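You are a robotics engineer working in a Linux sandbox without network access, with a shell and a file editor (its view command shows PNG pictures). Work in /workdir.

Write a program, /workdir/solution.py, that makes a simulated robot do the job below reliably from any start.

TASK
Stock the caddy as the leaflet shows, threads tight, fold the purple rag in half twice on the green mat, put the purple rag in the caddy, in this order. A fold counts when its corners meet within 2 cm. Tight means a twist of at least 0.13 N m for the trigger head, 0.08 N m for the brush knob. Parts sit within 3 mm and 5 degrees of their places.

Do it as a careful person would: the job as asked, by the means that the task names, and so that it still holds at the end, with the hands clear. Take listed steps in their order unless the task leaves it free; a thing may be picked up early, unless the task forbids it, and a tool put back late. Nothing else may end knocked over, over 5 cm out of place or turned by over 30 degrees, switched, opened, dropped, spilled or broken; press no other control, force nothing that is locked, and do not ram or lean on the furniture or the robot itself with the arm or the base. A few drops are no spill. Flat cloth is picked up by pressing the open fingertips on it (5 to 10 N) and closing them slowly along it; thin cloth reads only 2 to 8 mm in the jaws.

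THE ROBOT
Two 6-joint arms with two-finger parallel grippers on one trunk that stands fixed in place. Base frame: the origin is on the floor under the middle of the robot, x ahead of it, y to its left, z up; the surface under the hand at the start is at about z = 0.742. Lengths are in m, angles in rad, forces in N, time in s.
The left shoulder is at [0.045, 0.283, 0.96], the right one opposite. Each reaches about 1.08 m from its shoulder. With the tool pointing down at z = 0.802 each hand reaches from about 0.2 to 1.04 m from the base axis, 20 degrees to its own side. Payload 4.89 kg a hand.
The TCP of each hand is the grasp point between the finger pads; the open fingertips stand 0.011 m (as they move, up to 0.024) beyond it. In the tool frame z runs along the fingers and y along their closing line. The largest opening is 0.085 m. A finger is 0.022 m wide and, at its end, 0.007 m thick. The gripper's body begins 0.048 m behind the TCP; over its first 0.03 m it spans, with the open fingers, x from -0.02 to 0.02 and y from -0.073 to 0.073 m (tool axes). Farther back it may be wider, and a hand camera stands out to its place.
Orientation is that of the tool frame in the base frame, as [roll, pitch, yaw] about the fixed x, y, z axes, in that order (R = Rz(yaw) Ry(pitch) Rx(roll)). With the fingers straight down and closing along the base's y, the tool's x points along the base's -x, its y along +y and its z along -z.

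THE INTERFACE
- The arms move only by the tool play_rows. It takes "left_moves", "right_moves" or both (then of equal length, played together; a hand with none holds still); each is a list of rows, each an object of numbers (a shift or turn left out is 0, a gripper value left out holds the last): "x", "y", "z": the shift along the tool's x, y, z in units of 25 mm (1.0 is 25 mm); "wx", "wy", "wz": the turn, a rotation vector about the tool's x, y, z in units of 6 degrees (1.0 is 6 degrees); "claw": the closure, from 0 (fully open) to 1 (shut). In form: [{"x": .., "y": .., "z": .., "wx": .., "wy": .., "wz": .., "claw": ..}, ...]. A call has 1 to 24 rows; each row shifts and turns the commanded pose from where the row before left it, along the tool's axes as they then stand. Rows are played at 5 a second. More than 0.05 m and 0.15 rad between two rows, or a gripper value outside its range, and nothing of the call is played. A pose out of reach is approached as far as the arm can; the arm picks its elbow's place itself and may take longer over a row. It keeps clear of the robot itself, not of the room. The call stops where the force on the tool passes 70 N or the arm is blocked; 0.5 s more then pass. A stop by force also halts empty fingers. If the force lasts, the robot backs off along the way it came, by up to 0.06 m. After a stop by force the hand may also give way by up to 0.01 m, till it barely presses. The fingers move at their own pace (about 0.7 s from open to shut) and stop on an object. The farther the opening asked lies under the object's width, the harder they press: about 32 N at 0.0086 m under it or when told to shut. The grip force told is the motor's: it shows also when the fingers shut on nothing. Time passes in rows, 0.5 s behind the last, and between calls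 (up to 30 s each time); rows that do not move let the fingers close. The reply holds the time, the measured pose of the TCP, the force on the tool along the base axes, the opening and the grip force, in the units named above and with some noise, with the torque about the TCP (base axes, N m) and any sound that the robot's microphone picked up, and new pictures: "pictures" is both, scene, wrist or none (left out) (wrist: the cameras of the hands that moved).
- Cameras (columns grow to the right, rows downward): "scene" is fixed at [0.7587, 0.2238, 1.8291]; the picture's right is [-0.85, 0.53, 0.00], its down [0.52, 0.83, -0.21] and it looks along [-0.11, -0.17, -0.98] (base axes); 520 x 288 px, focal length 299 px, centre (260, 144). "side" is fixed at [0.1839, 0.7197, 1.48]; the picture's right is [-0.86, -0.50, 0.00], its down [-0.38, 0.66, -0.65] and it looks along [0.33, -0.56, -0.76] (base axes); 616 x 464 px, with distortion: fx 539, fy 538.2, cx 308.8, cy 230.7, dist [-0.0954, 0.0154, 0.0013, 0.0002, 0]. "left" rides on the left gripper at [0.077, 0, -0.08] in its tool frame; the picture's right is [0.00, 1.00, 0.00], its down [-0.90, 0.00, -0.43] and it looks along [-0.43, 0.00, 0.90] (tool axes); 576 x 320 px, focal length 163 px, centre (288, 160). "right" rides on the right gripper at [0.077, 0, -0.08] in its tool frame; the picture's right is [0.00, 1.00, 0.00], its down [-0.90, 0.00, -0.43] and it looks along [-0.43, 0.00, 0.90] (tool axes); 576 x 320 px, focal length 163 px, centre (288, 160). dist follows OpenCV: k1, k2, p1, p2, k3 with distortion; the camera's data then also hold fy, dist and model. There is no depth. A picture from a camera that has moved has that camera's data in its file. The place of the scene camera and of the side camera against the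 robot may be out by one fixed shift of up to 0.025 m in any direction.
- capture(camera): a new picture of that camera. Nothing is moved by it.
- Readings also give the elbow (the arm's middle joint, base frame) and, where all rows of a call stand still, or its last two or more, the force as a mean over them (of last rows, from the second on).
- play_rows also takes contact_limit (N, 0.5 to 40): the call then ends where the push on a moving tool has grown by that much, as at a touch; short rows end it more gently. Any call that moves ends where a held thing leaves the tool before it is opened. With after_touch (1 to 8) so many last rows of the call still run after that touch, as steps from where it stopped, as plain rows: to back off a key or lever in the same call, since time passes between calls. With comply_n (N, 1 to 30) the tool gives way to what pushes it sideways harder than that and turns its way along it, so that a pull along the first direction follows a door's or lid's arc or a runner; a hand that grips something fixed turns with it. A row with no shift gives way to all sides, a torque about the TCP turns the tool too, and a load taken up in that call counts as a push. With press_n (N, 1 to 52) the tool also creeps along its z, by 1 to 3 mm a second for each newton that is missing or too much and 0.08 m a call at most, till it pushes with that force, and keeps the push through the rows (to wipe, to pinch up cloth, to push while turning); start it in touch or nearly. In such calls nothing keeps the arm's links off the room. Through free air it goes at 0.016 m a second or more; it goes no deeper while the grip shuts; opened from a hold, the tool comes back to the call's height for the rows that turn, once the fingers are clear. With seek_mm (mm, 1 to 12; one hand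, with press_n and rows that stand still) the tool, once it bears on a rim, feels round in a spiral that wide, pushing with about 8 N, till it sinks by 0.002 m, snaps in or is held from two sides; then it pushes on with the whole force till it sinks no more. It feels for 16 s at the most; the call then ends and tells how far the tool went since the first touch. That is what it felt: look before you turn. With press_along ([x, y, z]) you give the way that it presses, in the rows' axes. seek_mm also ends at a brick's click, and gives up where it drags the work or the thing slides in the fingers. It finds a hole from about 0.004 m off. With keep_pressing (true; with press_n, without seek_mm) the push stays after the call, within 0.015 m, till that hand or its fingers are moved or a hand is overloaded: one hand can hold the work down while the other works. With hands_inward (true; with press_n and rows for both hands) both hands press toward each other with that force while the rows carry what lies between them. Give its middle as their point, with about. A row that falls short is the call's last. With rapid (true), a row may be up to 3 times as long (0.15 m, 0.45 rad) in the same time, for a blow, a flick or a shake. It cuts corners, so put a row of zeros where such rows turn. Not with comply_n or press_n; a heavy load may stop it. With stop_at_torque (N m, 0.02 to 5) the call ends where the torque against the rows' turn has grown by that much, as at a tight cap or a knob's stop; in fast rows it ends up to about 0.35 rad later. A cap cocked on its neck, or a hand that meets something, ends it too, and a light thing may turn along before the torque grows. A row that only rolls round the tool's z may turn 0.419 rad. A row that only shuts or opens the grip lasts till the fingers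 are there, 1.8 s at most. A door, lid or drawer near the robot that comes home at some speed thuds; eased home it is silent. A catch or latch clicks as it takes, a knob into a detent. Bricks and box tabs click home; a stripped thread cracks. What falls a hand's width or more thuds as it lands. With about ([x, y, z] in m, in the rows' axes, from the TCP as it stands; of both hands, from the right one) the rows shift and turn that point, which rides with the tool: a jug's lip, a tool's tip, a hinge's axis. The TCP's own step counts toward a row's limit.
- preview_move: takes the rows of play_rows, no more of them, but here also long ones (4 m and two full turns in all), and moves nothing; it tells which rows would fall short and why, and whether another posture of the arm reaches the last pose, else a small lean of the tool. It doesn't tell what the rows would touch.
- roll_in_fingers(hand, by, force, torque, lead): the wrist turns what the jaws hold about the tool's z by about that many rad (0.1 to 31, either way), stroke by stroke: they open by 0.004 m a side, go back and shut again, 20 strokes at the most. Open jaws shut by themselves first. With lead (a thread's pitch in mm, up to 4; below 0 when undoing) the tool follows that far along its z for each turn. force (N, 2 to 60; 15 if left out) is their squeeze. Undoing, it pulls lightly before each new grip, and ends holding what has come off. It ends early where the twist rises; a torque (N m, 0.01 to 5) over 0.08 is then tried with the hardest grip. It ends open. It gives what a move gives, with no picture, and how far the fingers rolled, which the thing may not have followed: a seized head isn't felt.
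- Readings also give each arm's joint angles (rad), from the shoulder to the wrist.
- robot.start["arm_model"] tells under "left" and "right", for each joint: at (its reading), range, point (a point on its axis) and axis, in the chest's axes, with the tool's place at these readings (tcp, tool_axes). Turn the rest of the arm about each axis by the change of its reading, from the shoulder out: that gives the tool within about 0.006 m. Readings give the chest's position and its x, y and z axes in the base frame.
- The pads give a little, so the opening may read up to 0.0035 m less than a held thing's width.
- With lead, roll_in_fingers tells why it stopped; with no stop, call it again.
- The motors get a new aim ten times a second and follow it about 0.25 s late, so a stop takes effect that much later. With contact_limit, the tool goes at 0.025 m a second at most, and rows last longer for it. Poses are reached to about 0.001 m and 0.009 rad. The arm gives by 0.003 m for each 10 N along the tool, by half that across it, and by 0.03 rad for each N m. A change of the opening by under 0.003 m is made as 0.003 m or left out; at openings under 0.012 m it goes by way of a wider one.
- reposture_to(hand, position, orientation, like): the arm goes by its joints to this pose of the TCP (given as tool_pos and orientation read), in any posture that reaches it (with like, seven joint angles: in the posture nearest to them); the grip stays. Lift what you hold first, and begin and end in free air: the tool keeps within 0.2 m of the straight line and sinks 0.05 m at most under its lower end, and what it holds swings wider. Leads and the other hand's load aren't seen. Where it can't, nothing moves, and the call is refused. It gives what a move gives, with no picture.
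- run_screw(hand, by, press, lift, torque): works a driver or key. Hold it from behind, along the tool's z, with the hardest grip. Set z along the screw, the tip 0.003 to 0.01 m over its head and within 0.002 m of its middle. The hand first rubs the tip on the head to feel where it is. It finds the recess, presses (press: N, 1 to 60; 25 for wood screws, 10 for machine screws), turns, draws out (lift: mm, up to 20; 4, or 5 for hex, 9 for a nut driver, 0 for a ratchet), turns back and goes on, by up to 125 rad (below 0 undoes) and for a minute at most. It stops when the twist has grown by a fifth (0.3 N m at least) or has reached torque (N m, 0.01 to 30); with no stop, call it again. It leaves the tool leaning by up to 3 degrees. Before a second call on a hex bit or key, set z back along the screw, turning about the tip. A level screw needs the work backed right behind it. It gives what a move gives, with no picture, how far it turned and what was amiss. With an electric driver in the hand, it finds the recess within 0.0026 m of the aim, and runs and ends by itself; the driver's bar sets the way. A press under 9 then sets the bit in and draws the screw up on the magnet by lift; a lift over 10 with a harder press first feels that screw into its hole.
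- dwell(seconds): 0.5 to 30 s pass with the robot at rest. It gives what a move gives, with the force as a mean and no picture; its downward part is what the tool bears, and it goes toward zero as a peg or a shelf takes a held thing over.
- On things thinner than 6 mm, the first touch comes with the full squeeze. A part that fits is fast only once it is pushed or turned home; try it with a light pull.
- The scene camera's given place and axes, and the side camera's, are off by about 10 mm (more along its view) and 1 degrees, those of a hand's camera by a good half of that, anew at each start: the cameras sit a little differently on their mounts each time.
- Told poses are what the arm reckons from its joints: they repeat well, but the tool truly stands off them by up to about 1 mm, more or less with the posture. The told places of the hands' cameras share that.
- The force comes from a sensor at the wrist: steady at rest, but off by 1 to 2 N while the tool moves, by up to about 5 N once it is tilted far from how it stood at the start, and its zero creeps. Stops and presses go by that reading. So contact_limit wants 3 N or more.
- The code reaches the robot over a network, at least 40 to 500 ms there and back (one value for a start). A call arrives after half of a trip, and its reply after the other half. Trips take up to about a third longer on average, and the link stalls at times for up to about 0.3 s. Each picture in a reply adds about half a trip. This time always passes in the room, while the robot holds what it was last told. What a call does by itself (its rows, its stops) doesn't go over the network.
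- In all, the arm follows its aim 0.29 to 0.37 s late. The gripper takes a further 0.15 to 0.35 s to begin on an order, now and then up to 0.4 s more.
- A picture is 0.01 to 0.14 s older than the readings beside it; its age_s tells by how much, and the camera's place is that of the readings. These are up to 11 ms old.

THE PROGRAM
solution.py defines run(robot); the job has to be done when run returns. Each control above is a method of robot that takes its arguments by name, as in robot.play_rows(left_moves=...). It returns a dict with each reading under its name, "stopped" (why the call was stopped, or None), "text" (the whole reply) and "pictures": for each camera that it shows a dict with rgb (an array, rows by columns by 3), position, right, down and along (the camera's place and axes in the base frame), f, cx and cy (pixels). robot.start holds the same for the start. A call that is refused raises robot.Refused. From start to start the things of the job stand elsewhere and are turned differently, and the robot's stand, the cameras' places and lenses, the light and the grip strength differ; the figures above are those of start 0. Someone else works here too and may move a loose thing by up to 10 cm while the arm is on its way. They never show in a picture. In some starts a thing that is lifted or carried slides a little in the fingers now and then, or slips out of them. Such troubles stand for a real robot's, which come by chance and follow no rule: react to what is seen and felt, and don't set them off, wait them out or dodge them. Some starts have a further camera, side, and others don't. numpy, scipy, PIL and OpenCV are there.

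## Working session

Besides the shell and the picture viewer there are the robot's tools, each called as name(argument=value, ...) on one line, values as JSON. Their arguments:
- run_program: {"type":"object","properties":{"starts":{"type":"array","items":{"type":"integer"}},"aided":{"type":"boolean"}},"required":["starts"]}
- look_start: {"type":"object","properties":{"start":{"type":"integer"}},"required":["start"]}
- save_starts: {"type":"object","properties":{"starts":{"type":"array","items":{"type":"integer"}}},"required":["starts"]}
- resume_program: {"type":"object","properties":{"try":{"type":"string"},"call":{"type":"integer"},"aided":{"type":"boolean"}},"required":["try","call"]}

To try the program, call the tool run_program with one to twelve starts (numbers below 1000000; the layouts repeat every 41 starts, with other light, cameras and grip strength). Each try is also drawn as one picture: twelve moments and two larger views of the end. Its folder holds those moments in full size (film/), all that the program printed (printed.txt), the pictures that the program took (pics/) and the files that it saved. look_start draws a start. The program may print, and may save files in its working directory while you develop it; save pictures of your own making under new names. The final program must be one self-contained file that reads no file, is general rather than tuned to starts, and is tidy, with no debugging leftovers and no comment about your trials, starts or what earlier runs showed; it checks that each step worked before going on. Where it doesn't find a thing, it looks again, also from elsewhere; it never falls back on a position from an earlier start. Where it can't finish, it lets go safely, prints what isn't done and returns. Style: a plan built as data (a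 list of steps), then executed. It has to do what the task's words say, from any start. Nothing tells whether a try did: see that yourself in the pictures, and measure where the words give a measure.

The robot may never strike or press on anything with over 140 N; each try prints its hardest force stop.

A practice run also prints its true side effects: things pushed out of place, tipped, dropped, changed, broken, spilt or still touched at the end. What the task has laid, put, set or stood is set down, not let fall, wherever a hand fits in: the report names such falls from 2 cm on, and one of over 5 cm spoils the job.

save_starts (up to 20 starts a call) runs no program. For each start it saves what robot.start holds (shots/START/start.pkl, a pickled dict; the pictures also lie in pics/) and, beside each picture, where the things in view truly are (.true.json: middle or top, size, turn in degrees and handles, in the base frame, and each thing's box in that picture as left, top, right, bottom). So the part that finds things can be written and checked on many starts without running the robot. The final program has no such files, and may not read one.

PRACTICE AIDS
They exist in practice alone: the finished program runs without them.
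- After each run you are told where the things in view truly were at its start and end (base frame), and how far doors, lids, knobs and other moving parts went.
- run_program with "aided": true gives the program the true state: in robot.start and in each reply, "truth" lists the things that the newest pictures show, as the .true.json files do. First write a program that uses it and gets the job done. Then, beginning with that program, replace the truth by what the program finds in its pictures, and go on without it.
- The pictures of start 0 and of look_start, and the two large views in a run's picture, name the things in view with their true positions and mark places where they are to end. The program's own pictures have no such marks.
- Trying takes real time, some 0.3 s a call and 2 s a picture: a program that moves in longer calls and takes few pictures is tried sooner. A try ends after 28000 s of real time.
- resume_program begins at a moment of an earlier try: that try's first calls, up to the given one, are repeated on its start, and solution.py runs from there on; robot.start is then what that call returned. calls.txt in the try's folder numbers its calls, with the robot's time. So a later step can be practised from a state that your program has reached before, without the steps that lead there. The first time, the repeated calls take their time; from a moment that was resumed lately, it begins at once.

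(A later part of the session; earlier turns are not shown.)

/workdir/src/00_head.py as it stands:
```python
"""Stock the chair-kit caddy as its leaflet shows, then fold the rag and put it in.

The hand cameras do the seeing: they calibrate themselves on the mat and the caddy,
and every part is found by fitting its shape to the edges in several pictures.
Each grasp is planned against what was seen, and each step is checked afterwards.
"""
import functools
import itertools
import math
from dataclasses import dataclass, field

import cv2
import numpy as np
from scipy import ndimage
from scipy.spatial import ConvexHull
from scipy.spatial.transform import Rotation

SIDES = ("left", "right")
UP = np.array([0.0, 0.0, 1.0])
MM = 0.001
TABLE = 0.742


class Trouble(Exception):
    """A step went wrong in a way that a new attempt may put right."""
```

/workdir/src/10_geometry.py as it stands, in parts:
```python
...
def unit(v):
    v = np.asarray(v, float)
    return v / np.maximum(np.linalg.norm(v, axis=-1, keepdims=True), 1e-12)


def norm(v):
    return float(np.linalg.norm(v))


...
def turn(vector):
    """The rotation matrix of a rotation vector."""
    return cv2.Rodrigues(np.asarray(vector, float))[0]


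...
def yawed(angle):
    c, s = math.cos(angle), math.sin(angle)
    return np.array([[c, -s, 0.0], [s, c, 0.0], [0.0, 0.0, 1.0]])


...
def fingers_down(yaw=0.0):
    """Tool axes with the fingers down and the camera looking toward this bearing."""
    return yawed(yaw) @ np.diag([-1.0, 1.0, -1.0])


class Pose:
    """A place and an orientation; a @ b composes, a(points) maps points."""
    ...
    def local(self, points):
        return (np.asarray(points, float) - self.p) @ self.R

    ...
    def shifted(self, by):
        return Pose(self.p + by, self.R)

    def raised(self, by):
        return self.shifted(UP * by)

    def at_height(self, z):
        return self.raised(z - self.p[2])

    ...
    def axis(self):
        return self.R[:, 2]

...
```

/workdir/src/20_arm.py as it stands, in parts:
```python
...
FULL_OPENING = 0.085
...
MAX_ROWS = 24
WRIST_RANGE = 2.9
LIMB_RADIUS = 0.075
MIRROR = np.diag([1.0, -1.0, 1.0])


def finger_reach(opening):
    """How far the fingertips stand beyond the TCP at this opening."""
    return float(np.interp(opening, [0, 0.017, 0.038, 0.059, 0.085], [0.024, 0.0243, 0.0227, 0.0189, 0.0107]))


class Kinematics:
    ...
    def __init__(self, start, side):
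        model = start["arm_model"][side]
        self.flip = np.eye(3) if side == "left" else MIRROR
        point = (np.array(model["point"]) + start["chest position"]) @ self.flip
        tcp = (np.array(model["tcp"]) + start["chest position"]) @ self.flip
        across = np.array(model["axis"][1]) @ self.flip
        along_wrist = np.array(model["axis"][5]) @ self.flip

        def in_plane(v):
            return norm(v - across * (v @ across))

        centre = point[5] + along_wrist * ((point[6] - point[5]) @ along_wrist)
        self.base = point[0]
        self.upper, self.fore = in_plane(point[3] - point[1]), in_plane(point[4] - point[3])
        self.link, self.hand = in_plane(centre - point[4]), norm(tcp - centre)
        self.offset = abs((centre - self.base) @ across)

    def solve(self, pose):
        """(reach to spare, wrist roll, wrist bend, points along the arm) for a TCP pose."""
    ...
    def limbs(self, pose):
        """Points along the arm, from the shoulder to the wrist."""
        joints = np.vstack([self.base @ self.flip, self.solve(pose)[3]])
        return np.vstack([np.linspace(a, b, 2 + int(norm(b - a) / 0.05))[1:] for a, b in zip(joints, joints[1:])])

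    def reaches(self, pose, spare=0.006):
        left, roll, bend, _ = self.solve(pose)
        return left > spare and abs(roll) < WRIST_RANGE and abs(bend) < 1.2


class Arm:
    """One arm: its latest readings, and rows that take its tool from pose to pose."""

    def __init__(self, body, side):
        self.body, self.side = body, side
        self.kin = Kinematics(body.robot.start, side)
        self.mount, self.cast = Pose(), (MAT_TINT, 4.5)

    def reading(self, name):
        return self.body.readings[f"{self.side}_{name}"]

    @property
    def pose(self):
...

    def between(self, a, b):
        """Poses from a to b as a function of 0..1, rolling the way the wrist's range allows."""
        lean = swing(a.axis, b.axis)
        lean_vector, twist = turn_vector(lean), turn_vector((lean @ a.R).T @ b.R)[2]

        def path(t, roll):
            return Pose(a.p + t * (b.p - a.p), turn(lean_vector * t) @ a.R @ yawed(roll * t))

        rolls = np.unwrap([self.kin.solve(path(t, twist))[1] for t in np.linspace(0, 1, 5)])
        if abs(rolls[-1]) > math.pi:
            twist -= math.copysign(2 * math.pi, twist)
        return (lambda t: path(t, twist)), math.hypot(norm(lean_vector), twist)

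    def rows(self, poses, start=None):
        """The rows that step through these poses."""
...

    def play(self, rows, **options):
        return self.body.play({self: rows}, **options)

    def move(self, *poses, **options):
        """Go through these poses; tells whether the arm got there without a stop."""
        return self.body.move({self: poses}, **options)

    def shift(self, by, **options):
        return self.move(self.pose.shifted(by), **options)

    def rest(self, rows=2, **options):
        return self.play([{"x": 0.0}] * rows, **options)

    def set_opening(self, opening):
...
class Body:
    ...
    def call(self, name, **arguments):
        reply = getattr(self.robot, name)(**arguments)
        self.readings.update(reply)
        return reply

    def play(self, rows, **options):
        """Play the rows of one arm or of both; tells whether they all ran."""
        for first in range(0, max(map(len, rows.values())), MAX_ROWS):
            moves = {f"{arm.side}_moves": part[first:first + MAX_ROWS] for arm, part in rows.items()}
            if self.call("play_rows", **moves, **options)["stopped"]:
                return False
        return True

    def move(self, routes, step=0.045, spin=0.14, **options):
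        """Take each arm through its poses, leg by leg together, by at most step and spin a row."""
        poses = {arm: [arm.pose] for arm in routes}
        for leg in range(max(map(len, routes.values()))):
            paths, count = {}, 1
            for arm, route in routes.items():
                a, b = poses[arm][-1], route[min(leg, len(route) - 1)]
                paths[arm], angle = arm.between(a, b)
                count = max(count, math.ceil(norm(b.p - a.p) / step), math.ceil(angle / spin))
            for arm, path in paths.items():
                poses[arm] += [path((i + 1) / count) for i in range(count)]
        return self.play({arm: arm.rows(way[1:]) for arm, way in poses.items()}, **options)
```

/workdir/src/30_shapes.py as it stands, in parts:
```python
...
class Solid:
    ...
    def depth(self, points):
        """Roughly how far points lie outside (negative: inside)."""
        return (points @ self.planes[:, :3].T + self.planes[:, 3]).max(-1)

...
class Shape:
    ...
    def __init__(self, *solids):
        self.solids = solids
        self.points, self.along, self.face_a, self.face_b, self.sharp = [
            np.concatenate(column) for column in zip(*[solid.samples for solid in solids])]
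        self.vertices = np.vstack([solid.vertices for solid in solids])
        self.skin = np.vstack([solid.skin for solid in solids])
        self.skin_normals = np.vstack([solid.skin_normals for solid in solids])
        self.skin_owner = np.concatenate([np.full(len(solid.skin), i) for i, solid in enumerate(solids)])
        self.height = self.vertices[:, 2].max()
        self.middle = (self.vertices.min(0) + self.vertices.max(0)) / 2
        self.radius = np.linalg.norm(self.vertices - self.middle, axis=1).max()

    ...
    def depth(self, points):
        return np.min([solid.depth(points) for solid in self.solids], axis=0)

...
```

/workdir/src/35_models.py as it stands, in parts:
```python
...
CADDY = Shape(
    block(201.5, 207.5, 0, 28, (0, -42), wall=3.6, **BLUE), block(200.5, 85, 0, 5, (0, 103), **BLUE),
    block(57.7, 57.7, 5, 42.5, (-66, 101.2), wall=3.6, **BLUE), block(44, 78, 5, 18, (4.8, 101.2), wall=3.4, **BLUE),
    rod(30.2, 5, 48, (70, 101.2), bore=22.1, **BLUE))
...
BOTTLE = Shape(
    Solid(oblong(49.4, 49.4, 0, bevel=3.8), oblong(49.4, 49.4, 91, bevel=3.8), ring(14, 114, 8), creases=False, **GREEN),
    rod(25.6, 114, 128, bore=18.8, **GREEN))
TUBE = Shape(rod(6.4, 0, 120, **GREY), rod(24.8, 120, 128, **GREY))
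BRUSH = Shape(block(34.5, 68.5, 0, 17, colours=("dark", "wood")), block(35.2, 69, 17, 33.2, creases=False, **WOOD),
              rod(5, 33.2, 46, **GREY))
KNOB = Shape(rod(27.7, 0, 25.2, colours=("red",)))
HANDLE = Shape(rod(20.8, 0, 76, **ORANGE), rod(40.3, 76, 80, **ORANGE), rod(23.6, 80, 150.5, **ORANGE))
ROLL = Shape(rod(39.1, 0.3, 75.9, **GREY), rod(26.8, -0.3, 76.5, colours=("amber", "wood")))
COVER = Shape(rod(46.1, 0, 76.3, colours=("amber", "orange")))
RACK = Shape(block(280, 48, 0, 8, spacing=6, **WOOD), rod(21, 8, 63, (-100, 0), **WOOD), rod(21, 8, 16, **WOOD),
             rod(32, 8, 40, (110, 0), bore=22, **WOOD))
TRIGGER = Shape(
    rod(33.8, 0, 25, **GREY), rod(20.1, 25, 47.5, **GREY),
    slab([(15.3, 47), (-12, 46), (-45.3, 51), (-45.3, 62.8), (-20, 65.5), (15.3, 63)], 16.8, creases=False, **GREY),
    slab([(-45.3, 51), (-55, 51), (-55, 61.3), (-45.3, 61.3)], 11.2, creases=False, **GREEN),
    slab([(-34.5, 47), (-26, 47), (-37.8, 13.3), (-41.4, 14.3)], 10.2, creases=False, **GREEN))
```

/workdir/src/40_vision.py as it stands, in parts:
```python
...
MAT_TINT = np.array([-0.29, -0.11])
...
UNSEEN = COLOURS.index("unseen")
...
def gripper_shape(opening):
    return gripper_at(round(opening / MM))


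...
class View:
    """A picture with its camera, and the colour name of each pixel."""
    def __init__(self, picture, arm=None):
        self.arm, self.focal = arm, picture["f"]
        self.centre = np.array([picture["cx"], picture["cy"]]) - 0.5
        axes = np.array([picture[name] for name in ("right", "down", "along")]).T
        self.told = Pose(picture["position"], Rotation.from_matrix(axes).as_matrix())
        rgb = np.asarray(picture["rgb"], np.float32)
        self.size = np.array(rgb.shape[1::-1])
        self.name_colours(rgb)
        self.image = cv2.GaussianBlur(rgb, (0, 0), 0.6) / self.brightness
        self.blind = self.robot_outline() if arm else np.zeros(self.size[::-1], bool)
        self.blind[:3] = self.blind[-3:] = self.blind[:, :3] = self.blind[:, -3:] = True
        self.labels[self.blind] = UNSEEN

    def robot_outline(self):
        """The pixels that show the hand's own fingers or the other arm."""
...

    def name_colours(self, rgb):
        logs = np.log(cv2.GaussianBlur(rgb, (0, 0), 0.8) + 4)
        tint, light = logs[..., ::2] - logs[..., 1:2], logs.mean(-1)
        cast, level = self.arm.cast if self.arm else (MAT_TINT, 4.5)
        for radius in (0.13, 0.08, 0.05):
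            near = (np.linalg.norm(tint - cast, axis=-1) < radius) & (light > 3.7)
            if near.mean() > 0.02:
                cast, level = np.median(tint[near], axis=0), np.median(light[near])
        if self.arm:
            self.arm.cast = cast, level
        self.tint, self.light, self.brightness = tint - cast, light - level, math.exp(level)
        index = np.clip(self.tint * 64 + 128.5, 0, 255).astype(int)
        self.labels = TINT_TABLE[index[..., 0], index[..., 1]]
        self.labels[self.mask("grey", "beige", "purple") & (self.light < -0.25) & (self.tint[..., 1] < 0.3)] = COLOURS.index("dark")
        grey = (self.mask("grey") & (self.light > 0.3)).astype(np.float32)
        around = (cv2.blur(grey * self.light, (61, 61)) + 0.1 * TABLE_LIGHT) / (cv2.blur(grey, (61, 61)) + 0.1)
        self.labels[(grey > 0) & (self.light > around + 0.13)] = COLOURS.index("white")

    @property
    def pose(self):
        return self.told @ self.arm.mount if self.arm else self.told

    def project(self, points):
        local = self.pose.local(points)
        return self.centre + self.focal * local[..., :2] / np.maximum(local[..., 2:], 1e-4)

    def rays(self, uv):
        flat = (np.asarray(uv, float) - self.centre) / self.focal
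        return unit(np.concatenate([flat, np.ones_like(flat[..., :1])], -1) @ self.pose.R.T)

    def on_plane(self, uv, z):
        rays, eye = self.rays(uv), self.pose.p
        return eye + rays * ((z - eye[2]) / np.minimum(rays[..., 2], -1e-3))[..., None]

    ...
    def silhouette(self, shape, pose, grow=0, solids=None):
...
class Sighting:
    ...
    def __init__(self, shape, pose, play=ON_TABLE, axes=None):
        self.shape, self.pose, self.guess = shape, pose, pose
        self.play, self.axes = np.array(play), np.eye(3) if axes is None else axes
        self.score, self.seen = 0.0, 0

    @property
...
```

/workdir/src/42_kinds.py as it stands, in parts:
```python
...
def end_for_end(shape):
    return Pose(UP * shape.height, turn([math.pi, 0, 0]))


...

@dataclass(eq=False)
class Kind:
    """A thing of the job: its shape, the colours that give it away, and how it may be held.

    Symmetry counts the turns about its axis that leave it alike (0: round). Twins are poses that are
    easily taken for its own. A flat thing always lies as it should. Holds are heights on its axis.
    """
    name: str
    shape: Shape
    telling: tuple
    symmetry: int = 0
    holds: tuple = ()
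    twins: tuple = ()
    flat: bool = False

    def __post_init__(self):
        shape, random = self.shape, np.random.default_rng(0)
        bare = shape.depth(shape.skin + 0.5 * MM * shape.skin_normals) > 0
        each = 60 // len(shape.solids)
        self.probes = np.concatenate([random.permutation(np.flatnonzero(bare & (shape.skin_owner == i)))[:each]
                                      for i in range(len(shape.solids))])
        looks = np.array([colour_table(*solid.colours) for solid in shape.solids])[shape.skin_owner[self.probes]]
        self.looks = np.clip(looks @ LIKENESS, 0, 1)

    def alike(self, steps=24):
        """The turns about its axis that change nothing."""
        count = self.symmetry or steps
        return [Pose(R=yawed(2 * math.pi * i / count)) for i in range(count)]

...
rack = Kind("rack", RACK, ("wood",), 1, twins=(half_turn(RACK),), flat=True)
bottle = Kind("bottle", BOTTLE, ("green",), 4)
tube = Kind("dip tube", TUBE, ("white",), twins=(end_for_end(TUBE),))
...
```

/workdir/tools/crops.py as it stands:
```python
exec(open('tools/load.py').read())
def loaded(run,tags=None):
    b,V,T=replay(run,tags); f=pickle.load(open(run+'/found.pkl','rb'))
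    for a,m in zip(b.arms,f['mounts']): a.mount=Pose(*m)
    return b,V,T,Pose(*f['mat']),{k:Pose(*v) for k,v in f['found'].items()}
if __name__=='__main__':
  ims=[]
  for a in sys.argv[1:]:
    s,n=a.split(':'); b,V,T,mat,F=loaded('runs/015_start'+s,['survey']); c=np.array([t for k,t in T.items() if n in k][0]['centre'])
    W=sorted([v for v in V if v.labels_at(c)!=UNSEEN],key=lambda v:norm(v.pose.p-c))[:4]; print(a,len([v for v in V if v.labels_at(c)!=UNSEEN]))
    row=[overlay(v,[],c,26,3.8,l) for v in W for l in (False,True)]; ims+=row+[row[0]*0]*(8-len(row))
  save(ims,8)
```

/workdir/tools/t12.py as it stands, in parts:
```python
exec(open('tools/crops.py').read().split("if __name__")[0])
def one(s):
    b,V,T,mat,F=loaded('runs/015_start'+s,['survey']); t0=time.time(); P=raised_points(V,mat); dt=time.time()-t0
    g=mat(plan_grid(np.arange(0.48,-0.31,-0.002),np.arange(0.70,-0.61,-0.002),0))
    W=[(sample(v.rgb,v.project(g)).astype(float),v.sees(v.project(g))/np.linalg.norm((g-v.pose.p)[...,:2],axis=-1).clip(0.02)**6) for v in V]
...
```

```bash
cd /workdir && export OMP_NUM_THREADS=1 OPENBLAS_NUM_THREADS=1 && python tools/t12.py 43 59 61 66
```

```text
(no output)
```

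View /workdir/view/a.png

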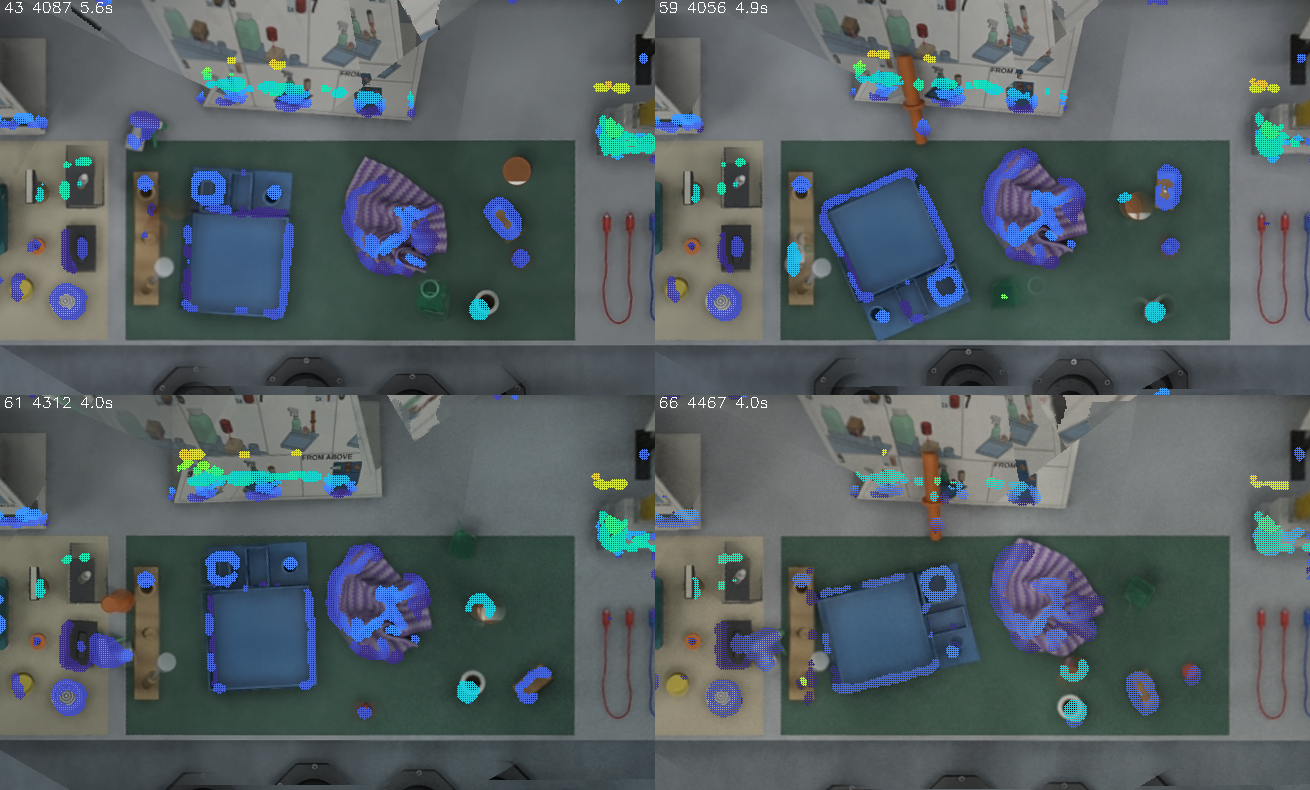

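```bash
cd /workdir && cat dev/e7.py dev/e8.py dev/e9.py; ls runs; cut -c1-260 runs/01[0-4]*/printed.txt | grep -v "^True\|^False" | tail -60
```

```text
def run(robot):
    x=X(robot); b=x.b; L,R=b.arms
    try:
        x.snap(L,'s'); x.snap(R,'s'); n='trigger head'; h=0.047+finger_reach(0.017)
        for stroke in range(4):
            P=L.pose; L.set_opening(0.04); L.shift(UP*0.04); L.move(Pose(L.pose.p,yawed(np.pi/2)@P.R),Pose(L.pose.p,yawed(np.pi)@P.R),); 
            L.move(L.pose.at_height(P.p[2])); L.set_opening(0); x.pr(L,'regrip')
            for i in range(6):
                ok=L.play([{'wz':1.25}]*4,press_n=4,stop_at_torque=0.17); x.pr(L,' turn; base z %.4f'%(L.pose.p[2]-h-0.742))
                if not ok: print(b.readings['stopped']); break
            x.snap(L,'turned'); x.show(n); x.show('square bottle')
            if not ok: break
        L.rest(3); x.pr(L,'rest')
        for i in range(4):
            L.play([{'wz':0.25}]*2+[{'x':0}]*3); x.pr(L,' more')
            x.snap(L,'turned'); x.show(n); x.show('square bottle')
            if L.reading('moment')[2]>0.25: break
        L.set_opening(0.04); L.shift(UP*0.08); x.snap(L,'left'); x.show(n); x.show('square bottle'); x.show('dip tube')
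    finally: x.save()
def run(robot):
    x=X(robot); b=x.b; L,R=b.arms
    try:
        x.snap(L,'s'); L.move(L.pose.at_height(1.08),Pose([0.4,0.55,1.05],fingers_down())); x.snap(L,'s'); x.snap(R,'s')
        C=x.pose('caddy'); cy=C.yaw
        def near(y,want,per): return want+wrap(y-want,per)
        def put(a,n,h,xy,z0,z1,yaw,lim=6):
            G=Pose(x.pose('caddy')([*xy,z0])+UP*h,fingers_down(yaw))
            x.over(a,G,max(1.0,G.p[2]+0.04)); a.move(G.raised(0.012)); x.snap(a,'over '+n); x.pr(a,' over'); x.show(n)
            x.down(a,0.012+z0-z1+0.008,lim); x.pr(a,' down; base z %.4f'%(a.pose.p[2]-h-0.742))
        def leave(a,n,w):
            a.set_opening(min(0.085,w+0.016)); a.move(a.pose.at_height(1.0)); x.snap(a,'left '+n); x.show(n)
        n='seat brush'; h=x.pick(R,n,0.020,0.069,lambda P:near(P.yaw+np.pi/2,0,np.pi))
        put(R,n,h,(0.0048,0.1012),0.018,0.005,wrap(cy+np.pi)); leave(R,n,0.069)
        n='brush knob'; h=x.pick(R,n,0.010,0.028,0)
        y0=wrap(cy+np.pi)
        put(R,n,h,(0.0048,0.1012),0.051,0.038,y0+0.5)
        for k in range(24):
            ok=R.play([{'wz':1.25}]*8,press_n=4,stop_at_torque=0.11); x.pr(R,' turn; base z %.4f'%(R.pose.p[2]-h-0.742))
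            if not ok: break
            P=R.pose; R.set_opening(0.038); R.move(Pose([*C([0.0048,0.1012,0])[:2],P.p[2]],fingers_down(y0+0.5))); R.set_opening(0)
        x.snap(R,'turned'); x.show(n); x.show('seat brush')
        for k in range(2):
            ok=R.play([{'wz':0.25}]*8,stop_at_torque=0.12); x.pr(R,' again'); x.snap(R,'turned'); x.show(n); x.show('seat brush')
        leave(R,n,0.028)
        n='roller handle'; h=x.pick(R,n,0.128,0.024,0)
        put(R,n,h,(0.070,0.1012),0.048,0.005,y0); leave(R,n,0.024)
        n='lint roll'; h=x.pick(R,n,0.050,0.039,0)
        put(R,n,h,(0.070,0.1012),0.156,0.085,y0); leave(R,n,0.039)
        n='roll cover'; h=x.pick(R,n,0.050,0.046,0)
        put(R,n,h,(0.070,0.1012),0.162,0.085,y0); leave(R,n,0.046)
        for n in ('roller handle','lint roll'): x.show(n)
    finally: x.save()
def run(robot):
    x=X(robot); b=x.b; L,R=b.arms
    try:
        L.move(Pose([0.4,0.55,1.05],fingers_down()))
        C=x.pose('caddy'); cy=C.yaw; y0=wrap(cy+np.pi)
        n='roller handle'; h=x.pick(R,n,0.128,0.024,0)
        G=Pose(C([0.070,0.1012,0.048])+UP*h,fingers_down(y0)); x.over(R,G); R.move(G.raised(0.012)); x.down(R,0.063); R.set_opening(0.036); R.move(R.pose.at_height(1.0))
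        x.snap(R); x.show(n); c=x.pose(n).p; out=C.R[:,0]; top=x.T[n]['foot_top_z'][1]
        for a in (0,35,60,90):
            for d in (36,41,45,49,53,58,64):
                if d>58 and a<60: continue
                G=Pose([*(c+out*(0.012+d*MM))[:2],top+0.01],fingers_down(y0+np.radians(a)))
                R.move(G,step=0.03); R.move(G.at_height(top-0.03))
                ok=R.move(G.at_height(top-0.13),step=0.005,contact_limit=4)
                print('angle',a,'gap',d,'ztool %.0f'%((R.pose.p[2]-top)*1000),'free' if ok else 'HIT')
                R.move(G)
                if ok: break
        x.snap(R); x.show(n)
        R.move(Pose([0.5,-0.1,0.95],fingers_down(0)))
        for yaw in (0,1.57,2.9):
            R.move(Pose([0.5,-0.1,0.95],fingers_down(yaw)))
            T=Pose([0.5,0.16,1.0],turn([-1.1,0,0])@fingers_down(-np.pi/2))
            L.move(T); x.snap(L,'other')
    finally: x.save()
004_start1
005_start0
006_start0
007_start1
007_start12
007_start22
007_start5
008_start13
009_start13
010_start54
010_start95
011_start95
012_start95
013_start95
014_start95
015_start43
015_start44
015_start49
015_start52
015_start57
015_start59
015_start61
015_start63
015_start66
015_start67
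015_start71
015_start77
016_start2
016_start4
016_start6
017_start2
017_start43
017_start84
018_start125
018_start2
018_start43
018_start84
019_start43
020_start43
021_start43
022_start43
023_start43
 over [0.4222 0.1408 0.9542] yaw6 F [0.3 0.1 0.2] Mz 0.02 w 0.0235 31.1  t 354.5 stops so far: 1, the hardest at 70 N
    roller handle [ 69.9659 101.2412 136.    ] [0.802, 0.955] yaw 170.0 tilt 1 | caddy [0.482, 0.249, 0.766] -174.0
 down; base z 0.0051 [0.4221 0.1411 0.8989] yaw6 F [-0.6 -0.4  0.9] Mz 0.03 w 0.0235 30.6 stopped in row t 358.7 stops so far: 1, the hardest at 70 N
    roller handle [ 70.8559 100.1421  81.    ] [0.747, 0.899] yaw 170.0 tilt 0 | caddy [0.482, 0.249, 0.766] -174.0
grip lint roll [ 0.4049 -0.0979  0.8141] yaw0 F [-0.1  0.   0.7] Mz 0.02 w 0.0372 30.2  t 370.4 stops so far: 1, the hardest at 70 N
 lifted [ 0.4047 -0.0991  1.0001] yaw0 F [ 0.3 -0.4 -0.2] Mz 0.01 w 0.0372 30.5  t 372.1 stops so far: 1, the hardest at 70 N
 over [0.4228 0.1421 0.9818] yaw6 F [-0.3  0.7  0.2] Mz 0.03 w 0.0372 30.3  t 377.2 stops so far: 1, the hardest at 70 N
    lint roll [ 69.8613 100.2467 206.    ] [0.91, 0.986] yaw 174.0 tilt 0 | caddy [0.482, 0.249, 0.766] -174.0
 down; base z 0.0846 [0.4228 0.1419 0.8991] yaw6 F [0.2 0.2 0.9] Mz 0.03 w 0.0387 30.8 stopped in row t 382.6 stops so far: 1, the hardest at 70 N
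    lint roll [ 69.8613 100.2467 123.    ] [0.827, 0.903] yaw 174.0 tilt 0 | caddy [0.482, 0.249, 0.766] -174.0
grip roll cover [ 0.68   -0.3392  0.8135] yaw-0 F [-0.1 -0.5  0.6] Mz 0.04 w 0.0429 30.5  t 395.6 stops so far: 1, the hardest at 70 N
 lifted [ 0.6792 -0.3389  0.9996] yaw-0 F [-0.1  0.1 -0.1] Mz 0.0 w 0.0429 30.5  t 398.0 stops so far: 1, the hardest at 70 N
 over [0.4224 0.1416 0.9874] yaw6 F [ 0.5 -0.1  0.4] Mz 0.01 w 0.0429 30.6  t 404.4 stops so far: 1, the hardest at 70 N
    roll cover [ 70.9604 101.1367 213.    ] [0.916, 0.993] yaw 55.0 tilt 0 | caddy [0.482, 0.249, 0.766] -174.0
 down; base z 0.0864 [0.4226 0.1412 0.8997] yaw6 F [0.5 0.2 0.5] Mz 0.03 w 0.0455 31.4 stopped in row t 410.2 stops so far: 1, the hardest at 70 N
    roll cover [ 70.9604 101.1367 125.    ] [0.829, 0.906] yaw 55.0 tilt 0 | caddy [0.482, 0.249, 0.766] -174.0
    roller handle [ 70.8559 100.1421  81.    ] [0.747, 0.899] yaw 170.0 tilt 0 | caddy [0.482, 0.249, 0.766] -174.0
    lint roll [ 70.8559 100.1421 123.    ] [0.827, 0.903] yaw 174.0 tilt 0 | caddy [0.482, 0.249, 0.766] -174.0
ztool -69 angle 0 radius 21.1 [0.7 0.5 0.3]
ztool -69 angle 20 radius 21.5 [0.6 0.2 0.5]
ztool -69 angle 35 radius 21.7 [0.4 0.2 0.6]
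ztool -69 angle 60 radius 22.0 [0.9 0.5 0.2]
ztool -69 angle 90 radius 22.1 [1.2 0.3 0.8]
ztool -81 angle 0 radius 21.7 [0.6 0.1 0.2]
ztool -81 angle 20 radius 22.9 [0.6 0.7 0.2]
ztool -81 angle 35 radius 22.8 [0.3 0.2 0.6]
ztool -81 angle 60 radius 22.2 [0.8 0.2 0.4]
ztool -81 angle 90 radius 21.6 [0.4 0.  0. ]
ztool -94 angle 0 radius 22.4 [0.6 0.5 0.1]
ztool -94 angle 20 radius 22.3 [0.6 0.  0.3]
ztool -94 angle 35 radius 22.2 [0.9 0.  0.1]
ztool -94 angle 60 radius 21.7 [ 0.8  0.1 -0.2]
ztool -94 angle 90 radius 22.3 [ 0.7 -0.2  0.9]
ztool -124 angle 0 radius 21.6 [0.2 0.1 0.5]
ztool -124 angle 20 radius 22.2 [0.2 0.1 0.4]
ztool -124 angle 35 radius 21.4 [0.6 0.4 0.3]
ztool -124 angle 60 radius 22.4 [0.8 0.4 0.2]
ztool -124 angle 90 radius 47.6 [1.1 0.3 2.6]
grip roller handle [0.6365 0.2006 0.8937] yaw-0 F [ 0.3 -0.4  0.4] Mz 0.03 w 0.0235 31.0  t 10.7
 lifted [0.637  0.2014 0.9998] yaw0 F [ 0.5 -0.2 -0.2] Mz 0.0 w 0.0235 30.3  t 12.1
    roller handle [ 69.9659 101.2412  81.    ] [0.747, 0.899] yaw 170.0 tilt 0 | caddy [0.481, 0.249, 0.766] -174.0
angle 0 gap 36 ztool -83 HIT
angle 0 gap 41 ztool -83 HIT
angle 0 gap 45 ztool -84 HIT
angle 0 gap 49 ztool -84 HIT
angle 0 gap 53 ztool -130 free
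angle 35 gap 36 ztool -129 HIT
angle 35 gap 41 ztool -129 free
angle 60 gap 36 ztool -88 HIT
angle 60 gap 41 ztool -94 HIT
angle 60 gap 45 ztool -94 HIT
angle 60 gap 49 ztool -130 free
angle 90 gap 36 ztool -20 HIT
angle 90 gap 41 ztool -23 HIT
angle 90 gap 45 ztool -34 HIT
angle 90 gap 49 ztool -41 HIT
angle 90 gap 53 ztool -53 HIT
angle 90 gap 58 ztool -65 HIT
angle 90 gap 64 ztool -121 HIT
    roller handle [ 69.9659 101.2412  81.    ] [0.747, 0.899] yaw 170.0 tilt 0 | caddy [0.481, 0.249, 0.766] -174.0
```

```bash
cd /workdir && python - <<'E'
s=open('src/20_arm.py').read()
s=s.replace('''LIMB_RADIUS = 0.075
''','''LIMB_RADIUS = 0.075
CRUISE = TABLE + 0.21
''')
s=s.replace('''        self.offset = abs((centre - self.base) @ across)
''','''        self.offset = abs((centre - self.base) @ across)
        self.shoulder = self.base @ self.flip
''')
s=s.replace("np.vstack([self.base @ self.flip, self.solve(pose)[3]])","np.vstack([self.shoulder, self.solve(pose)[3]])")
s=s.replace('''        return left > spare and abs(roll) < WRIST_RANGE and abs(bend) < 1.2
''','''        return left > spare and abs(roll) < WRIST_RANGE and abs(bend) < 1.2

    def pulled_in(self, pose, spare=0.008):
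        """The pose, drawn toward the shoulder as far as it must be to lie within reach."""
        outward = unit((pose.p - self.shoulder) * [1, 1, 0])
        for _ in range(3 if norm((pose.p - self.shoulder)[:2]) > 0.45 else 0):
            pose = pose.shifted(-outward * max(0.0, spare - self.solve(pose)[0]))
        return pose

    def upright(self, point, roll):
        """The pose with the fingers down at this point, or as near as can be, and the wrist rolled this far."""
        pose = self.pulled_in(Pose(point, fingers_down()), 0.012)
        rolls = {yaw: self.solve(Pose(pose.p, fingers_down(yaw)))[1] for yaw in np.radians(np.arange(-180, 180, 5))}
        return Pose(pose.p, fingers_down(min(rolls, key=lambda yaw: abs(rolls[yaw] - roll))))
''')
s=s.replace('''        self.mount, self.cast = Pose(), (MAT_TINT, 4.5)
''','''        self.mount, self.cast = Pose(), (MAT_TINT, 4.5)
        self.load = None
''')
s=s.replace('''    def between(self, a, b):''','''    @property
    def roll(self):
        return self.kin.solve(self.pose)[1]

    def look(self):
        return View(self.body.call("capture", camera=self.side)["pictures"][self.side], self)

    def between(self, a, b):''')
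s=s.replace('''    def shift(self, by, **options):''','''    def aloft(self, pose):
        """The pose, raised till the hand and its load pass over everything on the table."""
        points = gripper_shape(self.opening).vertices
        if self.load:
            points = np.vstack([points, self.load.points])
        return pose.raised(max(0.0, CRUISE - pose(points)[:, 2].min()))

    def route(self, goal):
        """Poses that lead up, across and down to the goal."""
        start, stride = self.pose, 0.038
        path, angle = self.between(start, goal)
        count = math.ceil(max(norm(goal.p - start.p) / stride, angle / 0.13, 1))
        level = [self.aloft(path(t)) for t in np.linspace(0, 1, count + 1)]
        up, down = ([end.at_height(z) for z in np.arange(end.p[2], top.p[2], stride)[1:]]
                    for end, top in ((start, level[0]), (goal, level[-1])))
        return [self.kin.pulled_in(pose) for pose in up + level + down[::-1]] + [goal]

    def travel(self, goal):
        self.body.travel({self: goal})

    def shift(self, by, **options):''')
s=s.replace('''    def play(self, rows, **options):
        """Play the rows of one arm or of both; tells whether they all ran."""
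        for first in range(0, max(map(len, rows.values())), MAX_ROWS):
            moves = {f"{arm.side}_moves": part[first:first + MAX_ROWS] for arm, part in rows.items()}
            if self.call("play_rows", **moves, **options)["stopped"]:
                return False
        return True
''','''    def play(self, rows, **options):
        """Play the rows of one arm or of both; tells whether they all ran."""
        for first in range(0, max(map(len, rows.values())), MAX_ROWS):
            moves = {f"{arm.side}_moves": part[first:first + MAX_ROWS] for arm, part in rows.items()}
            stopped = self.call("play_rows", **moves, **options)["stopped"]
            for arm in rows:
                if arm.load and arm.opening < arm.load.least:
                    load, arm.load = arm.load, None
                    raise Slip(arm, load)
            if stopped:
                return False
        return True
''')
s+='''    def travel(self, goals):
        if not self.move({arm: arm.route(goal) for arm, goal in goals.items()}):
            raise Trouble(f"an arm was stopped on its way ({self.readings['stopped']})")

    def park(self, *arms):
        """Take these arms out of the way, unless they are already."""
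        goals = {arm: Pose([0.36, 0.56, 1.05] @ arm.kin.flip, fingers_down()) for arm in arms}
        if any(norm(arm.pose.p - goal.p) > 0.01 for arm, goal in goals.items()):
            self.travel(goals)

    def nearest(self, point):
        return min(self.arms, key=lambda arm: norm(point - arm.kin.shoulder))


'''
s=s.replace('''        return self.play({arm: arm.rows(way[1:]) for arm, way in poses.items()}, **options)

''','''        return self.play({arm: arm.rows(way[1:]) for arm, way in poses.items()}, **options)

''')
s=s.replace('''class Arm:
    """One arm''','''@dataclass
class Load:
    """What a hand holds: the least opening that shows it is still there and, if it is rigid, its pose in the tool frame."""
    name: str
    least: float
    shape: "Shape" = None
    pose: Pose = None

    @property
    def points(self):
        return self.pose(self.shape.vertices) if self.shape else np.zeros((0, 3))


class Arm:
    """One arm''')
open('src/20_arm.py','w').write(s)
s=open('src/00_head.py').read()
s=s.replace('''    """A step went wrong in a way that a new attempt may put right."""
''','''    """A step went wrong in a way that a new attempt may put right."""


class Slip(Trouble):
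    """What a hand held has left it."""

    def __init__(self, arm, load):
        super().__init__(f"the {load.name} slipped from the {arm.side} hand")
        self.where = arm.pose.p
''')
open('src/00_head.py','w').write(s)

s=open('src/40_vision.py').read()
s=s.replace('''        self.blind = self.robot_outline() if arm else np.zeros(self.size[::-1], bool)
        self.blind[:3] = self.blind[-3:] = self.blind[:, :3] = self.blind[:, -3:] = True
        self.labels[self.blind] = UNSEEN
''','''        self.labels[:3] = self.labels[-3:] = self.labels[:, :3] = self.labels[:, -3:] = UNSEEN
        if arm:
            self.tool = arm.pose
            self.labels[self.robot_outline()] = UNSEEN
''')
s=s.replace('''    def name_colours(self, rgb):''','''    def without_load(self):
        """This view, with what the hand holds blanked out."""
        load = self.arm.load
        if load and load.shape:
            self.labels[self.silhouette(load.shape, self.tool @ load.pose, 5)] = UNSEEN
        return self

    def name_colours(self, rgb):''')
s=s.replace('''        self.score, self.seen = 0.0, 0
''','''        self.score, self.seen, self.merit, self.views = 0.0, 0, 0.0, []
''')
open('src/40_vision.py','w').write(s)

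s=open('src/42_kinds.py').read()
s=s.replace('''@dataclass(eq=False)
class Kind:''','''@dataclass
class Hold:
    """Where the pads may close on a thing, in mm: the height on its axis and its width there.

    The fingertips pass the axis by beyond, and leave a gap on each side on the way in.
    Facings are turns about the axis, in degrees; at 0 the jaws close along the thing's y.
    """
    height: float
    width: float
    beyond: float
    gap: float = 10
    facings: tuple = (0,)


@dataclass(eq=False)
class Grip:
    """A pose of the tool in a thing's frame, with the thing's width there and the opening for the way in."""
    pose: Pose
    width: float
    opening: float
    rank: int


@dataclass(eq=False)
class Kind:''')
s=s.replace('''A flat thing always lies as it should. Holds are heights on its axis.''','''A flat thing always lies as it should. Holds are listed best first.''')
s=s.replace('''    def alike(self, steps=24):''','''    @functools.cached_property
    def grips(self):
        """All the grips that its holds allow, with the fingers slanting to its axis by steps of 15 degrees."""
        grips = []
        for rank, hold in enumerate(self.holds):
            width, opening = hold.width * MM, min(FULL_OPENING, (hold.width + 2 * hold.gap) * MM)
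            for facing, slant in itertools.product(np.radians(hold.facings), np.radians(np.arange(-150, 151, 15))):
                R = yawed(facing) @ turn([0, slant, 0]) @ fingers_down()
                pose = Pose(UP * hold.height * MM + R[:, 2] * (hold.beyond * MM - finger_reach(width)), R)
                points = np.vstack([pose.local(self.shape.surface) + UP * back for back in (0, 0.015, 0.03)])
                if gripper_shape(opening).depth(points).min() > 2 * MM:
                    grips.append(Grip(pose, width, opening, rank))
        return grips

    def alike(self, steps=24):''')
a=s.index('bottle = Kind(')
s=s[:a]+'''bottle = Kind("bottle", BOTTLE, ("green",), 4, (Hold(78, 49.4, 12), Hold(40, 49.4, 12)))
tube = Kind("dip tube", TUBE, ("white",), 0, (Hold(124.5, 24.8, 3),), (end_for_end(TUBE),))
trigger = Kind("trigger head", TRIGGER, ("green", "white"), 1,
               (Hold(55, 18, 8, facings=(0, 180)), Hold(18, 33.8, 7, 4, range(0, 360, 15))))
brush = Kind("brush", BRUSH, ("wood",), 2, (Hold(26, 69, 6, 8), Hold(24, 35.2, 6, facings=(90,))), (end_for_end(BRUSH),))
knob = Kind("brush knob", KNOB, ("red",), 0, (Hold(17, 27.7, 7, 8), Hold(12.6, 27.7, 5, 8)))
handle = Kind("roller handle", HANDLE, ("orange",), 0, (Hold(136, 23.6, 11), Hold(108, 23.6, 11), Hold(20, 20.8, 10)), (end_for_end(HANDLE),))
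roll = Kind("lint roll", ROLL, ("white", "amber", "wood"), 0, (Hold(62, 39.1, 12), Hold(38, 39.1, 10)))
cover = Kind("roll cover", COVER, ("amber",), 0, (Hold(62, 46.1, 12), Hold(38, 46.1, 10)))
PARTS = (bottle, handle, cover, brush, knob, roll, tube, trigger)

'''
open('src/42_kinds.py','w').write(s)

s=open('src/30_shapes.py').read()
s=s.replace('''        self.height = self.vertices''','''        self.surface = np.vstack([self.skin, self.points[::max(1, len(self.points) // 700)]])
        self.height = self.vertices''')
open('src/30_shapes.py','w').write(s)
E
export OMP_NUM_THREADS=1 OPENBLAS_NUM_THREADS=1; python - <<'E'
exec(open('tools/load.py').read())
for k in PARTS:
    t=time.time(); g=k.grips
    print(k.name,len(k.shape.points),len(k.shape.skin),len(k.shape.surface),len(g),'%.1fs'%(time.time()-t),[sorted({int(round(np.degrees(np.pi-x.pose.tilt))) for x in g if x.rank==r}) for r in range(len(k.holds))])
print(len(CADDY.surface),len(RACK.surface),[len(s.planes) for s in gripper_shape(0.05).solids])
E
```

```text
bottle 824 459 1283 27 0.3s [[0, 15, 30, 45, 60, 75, 90, 105, 120], [60, 75, 90, 105, 120]]
roller handle 1760 409 1289 51 0.4s [[0, 15, 30, 45, 60, 75, 90, 105, 120, 135], [0, 15, 30, 45, 60, 75, 90, 105, 120, 135], [45, 60, 75, 90, 105, 120, 135, 150]]
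roll cover 928 398 1326 40 0.3s [[0, 15, 30, 45, 60, 75, 90, 105, 120, 135], [0, 15, 30, 45, 60, 75, 90, 105, 120, 135, 150]]
brush 516 480 996 42 0.3s [[0, 15, 30, 45, 60, 75, 90, 105, 120, 135, 150], [0, 15, 30, 45, 60, 75, 90, 105, 120, 135, 150]]
brush knob 320 94 414 42 0.1s [[0, 15, 30, 45, 60, 75, 90, 105, 120, 135, 150], [0, 15, 30, 45, 60, 75, 90, 105, 120, 135, 150]]
lint roll 1760 533 1413 40 0.3s [[0, 15, 30, 45, 60, 75, 90, 105, 120, 135], [0, 15, 30, 45, 60, 75, 90, 105, 120, 135, 150]]
dip tube 1504 111 863 20 0.1s [[0, 15, 30, 45, 60, 75, 90, 105, 120, 135, 150]]
trigger head 880 362 1242 324 2.6s [[0, 15, 30, 45, 60, 75, 90, 105, 120, 135], [0, 15, 30, 45, 60, 75, 90, 105, 120, 135, 150]]
2158 1244 [6, 15, 6, 15, 6, 6, 34, 6, 6, 6, 34]
```

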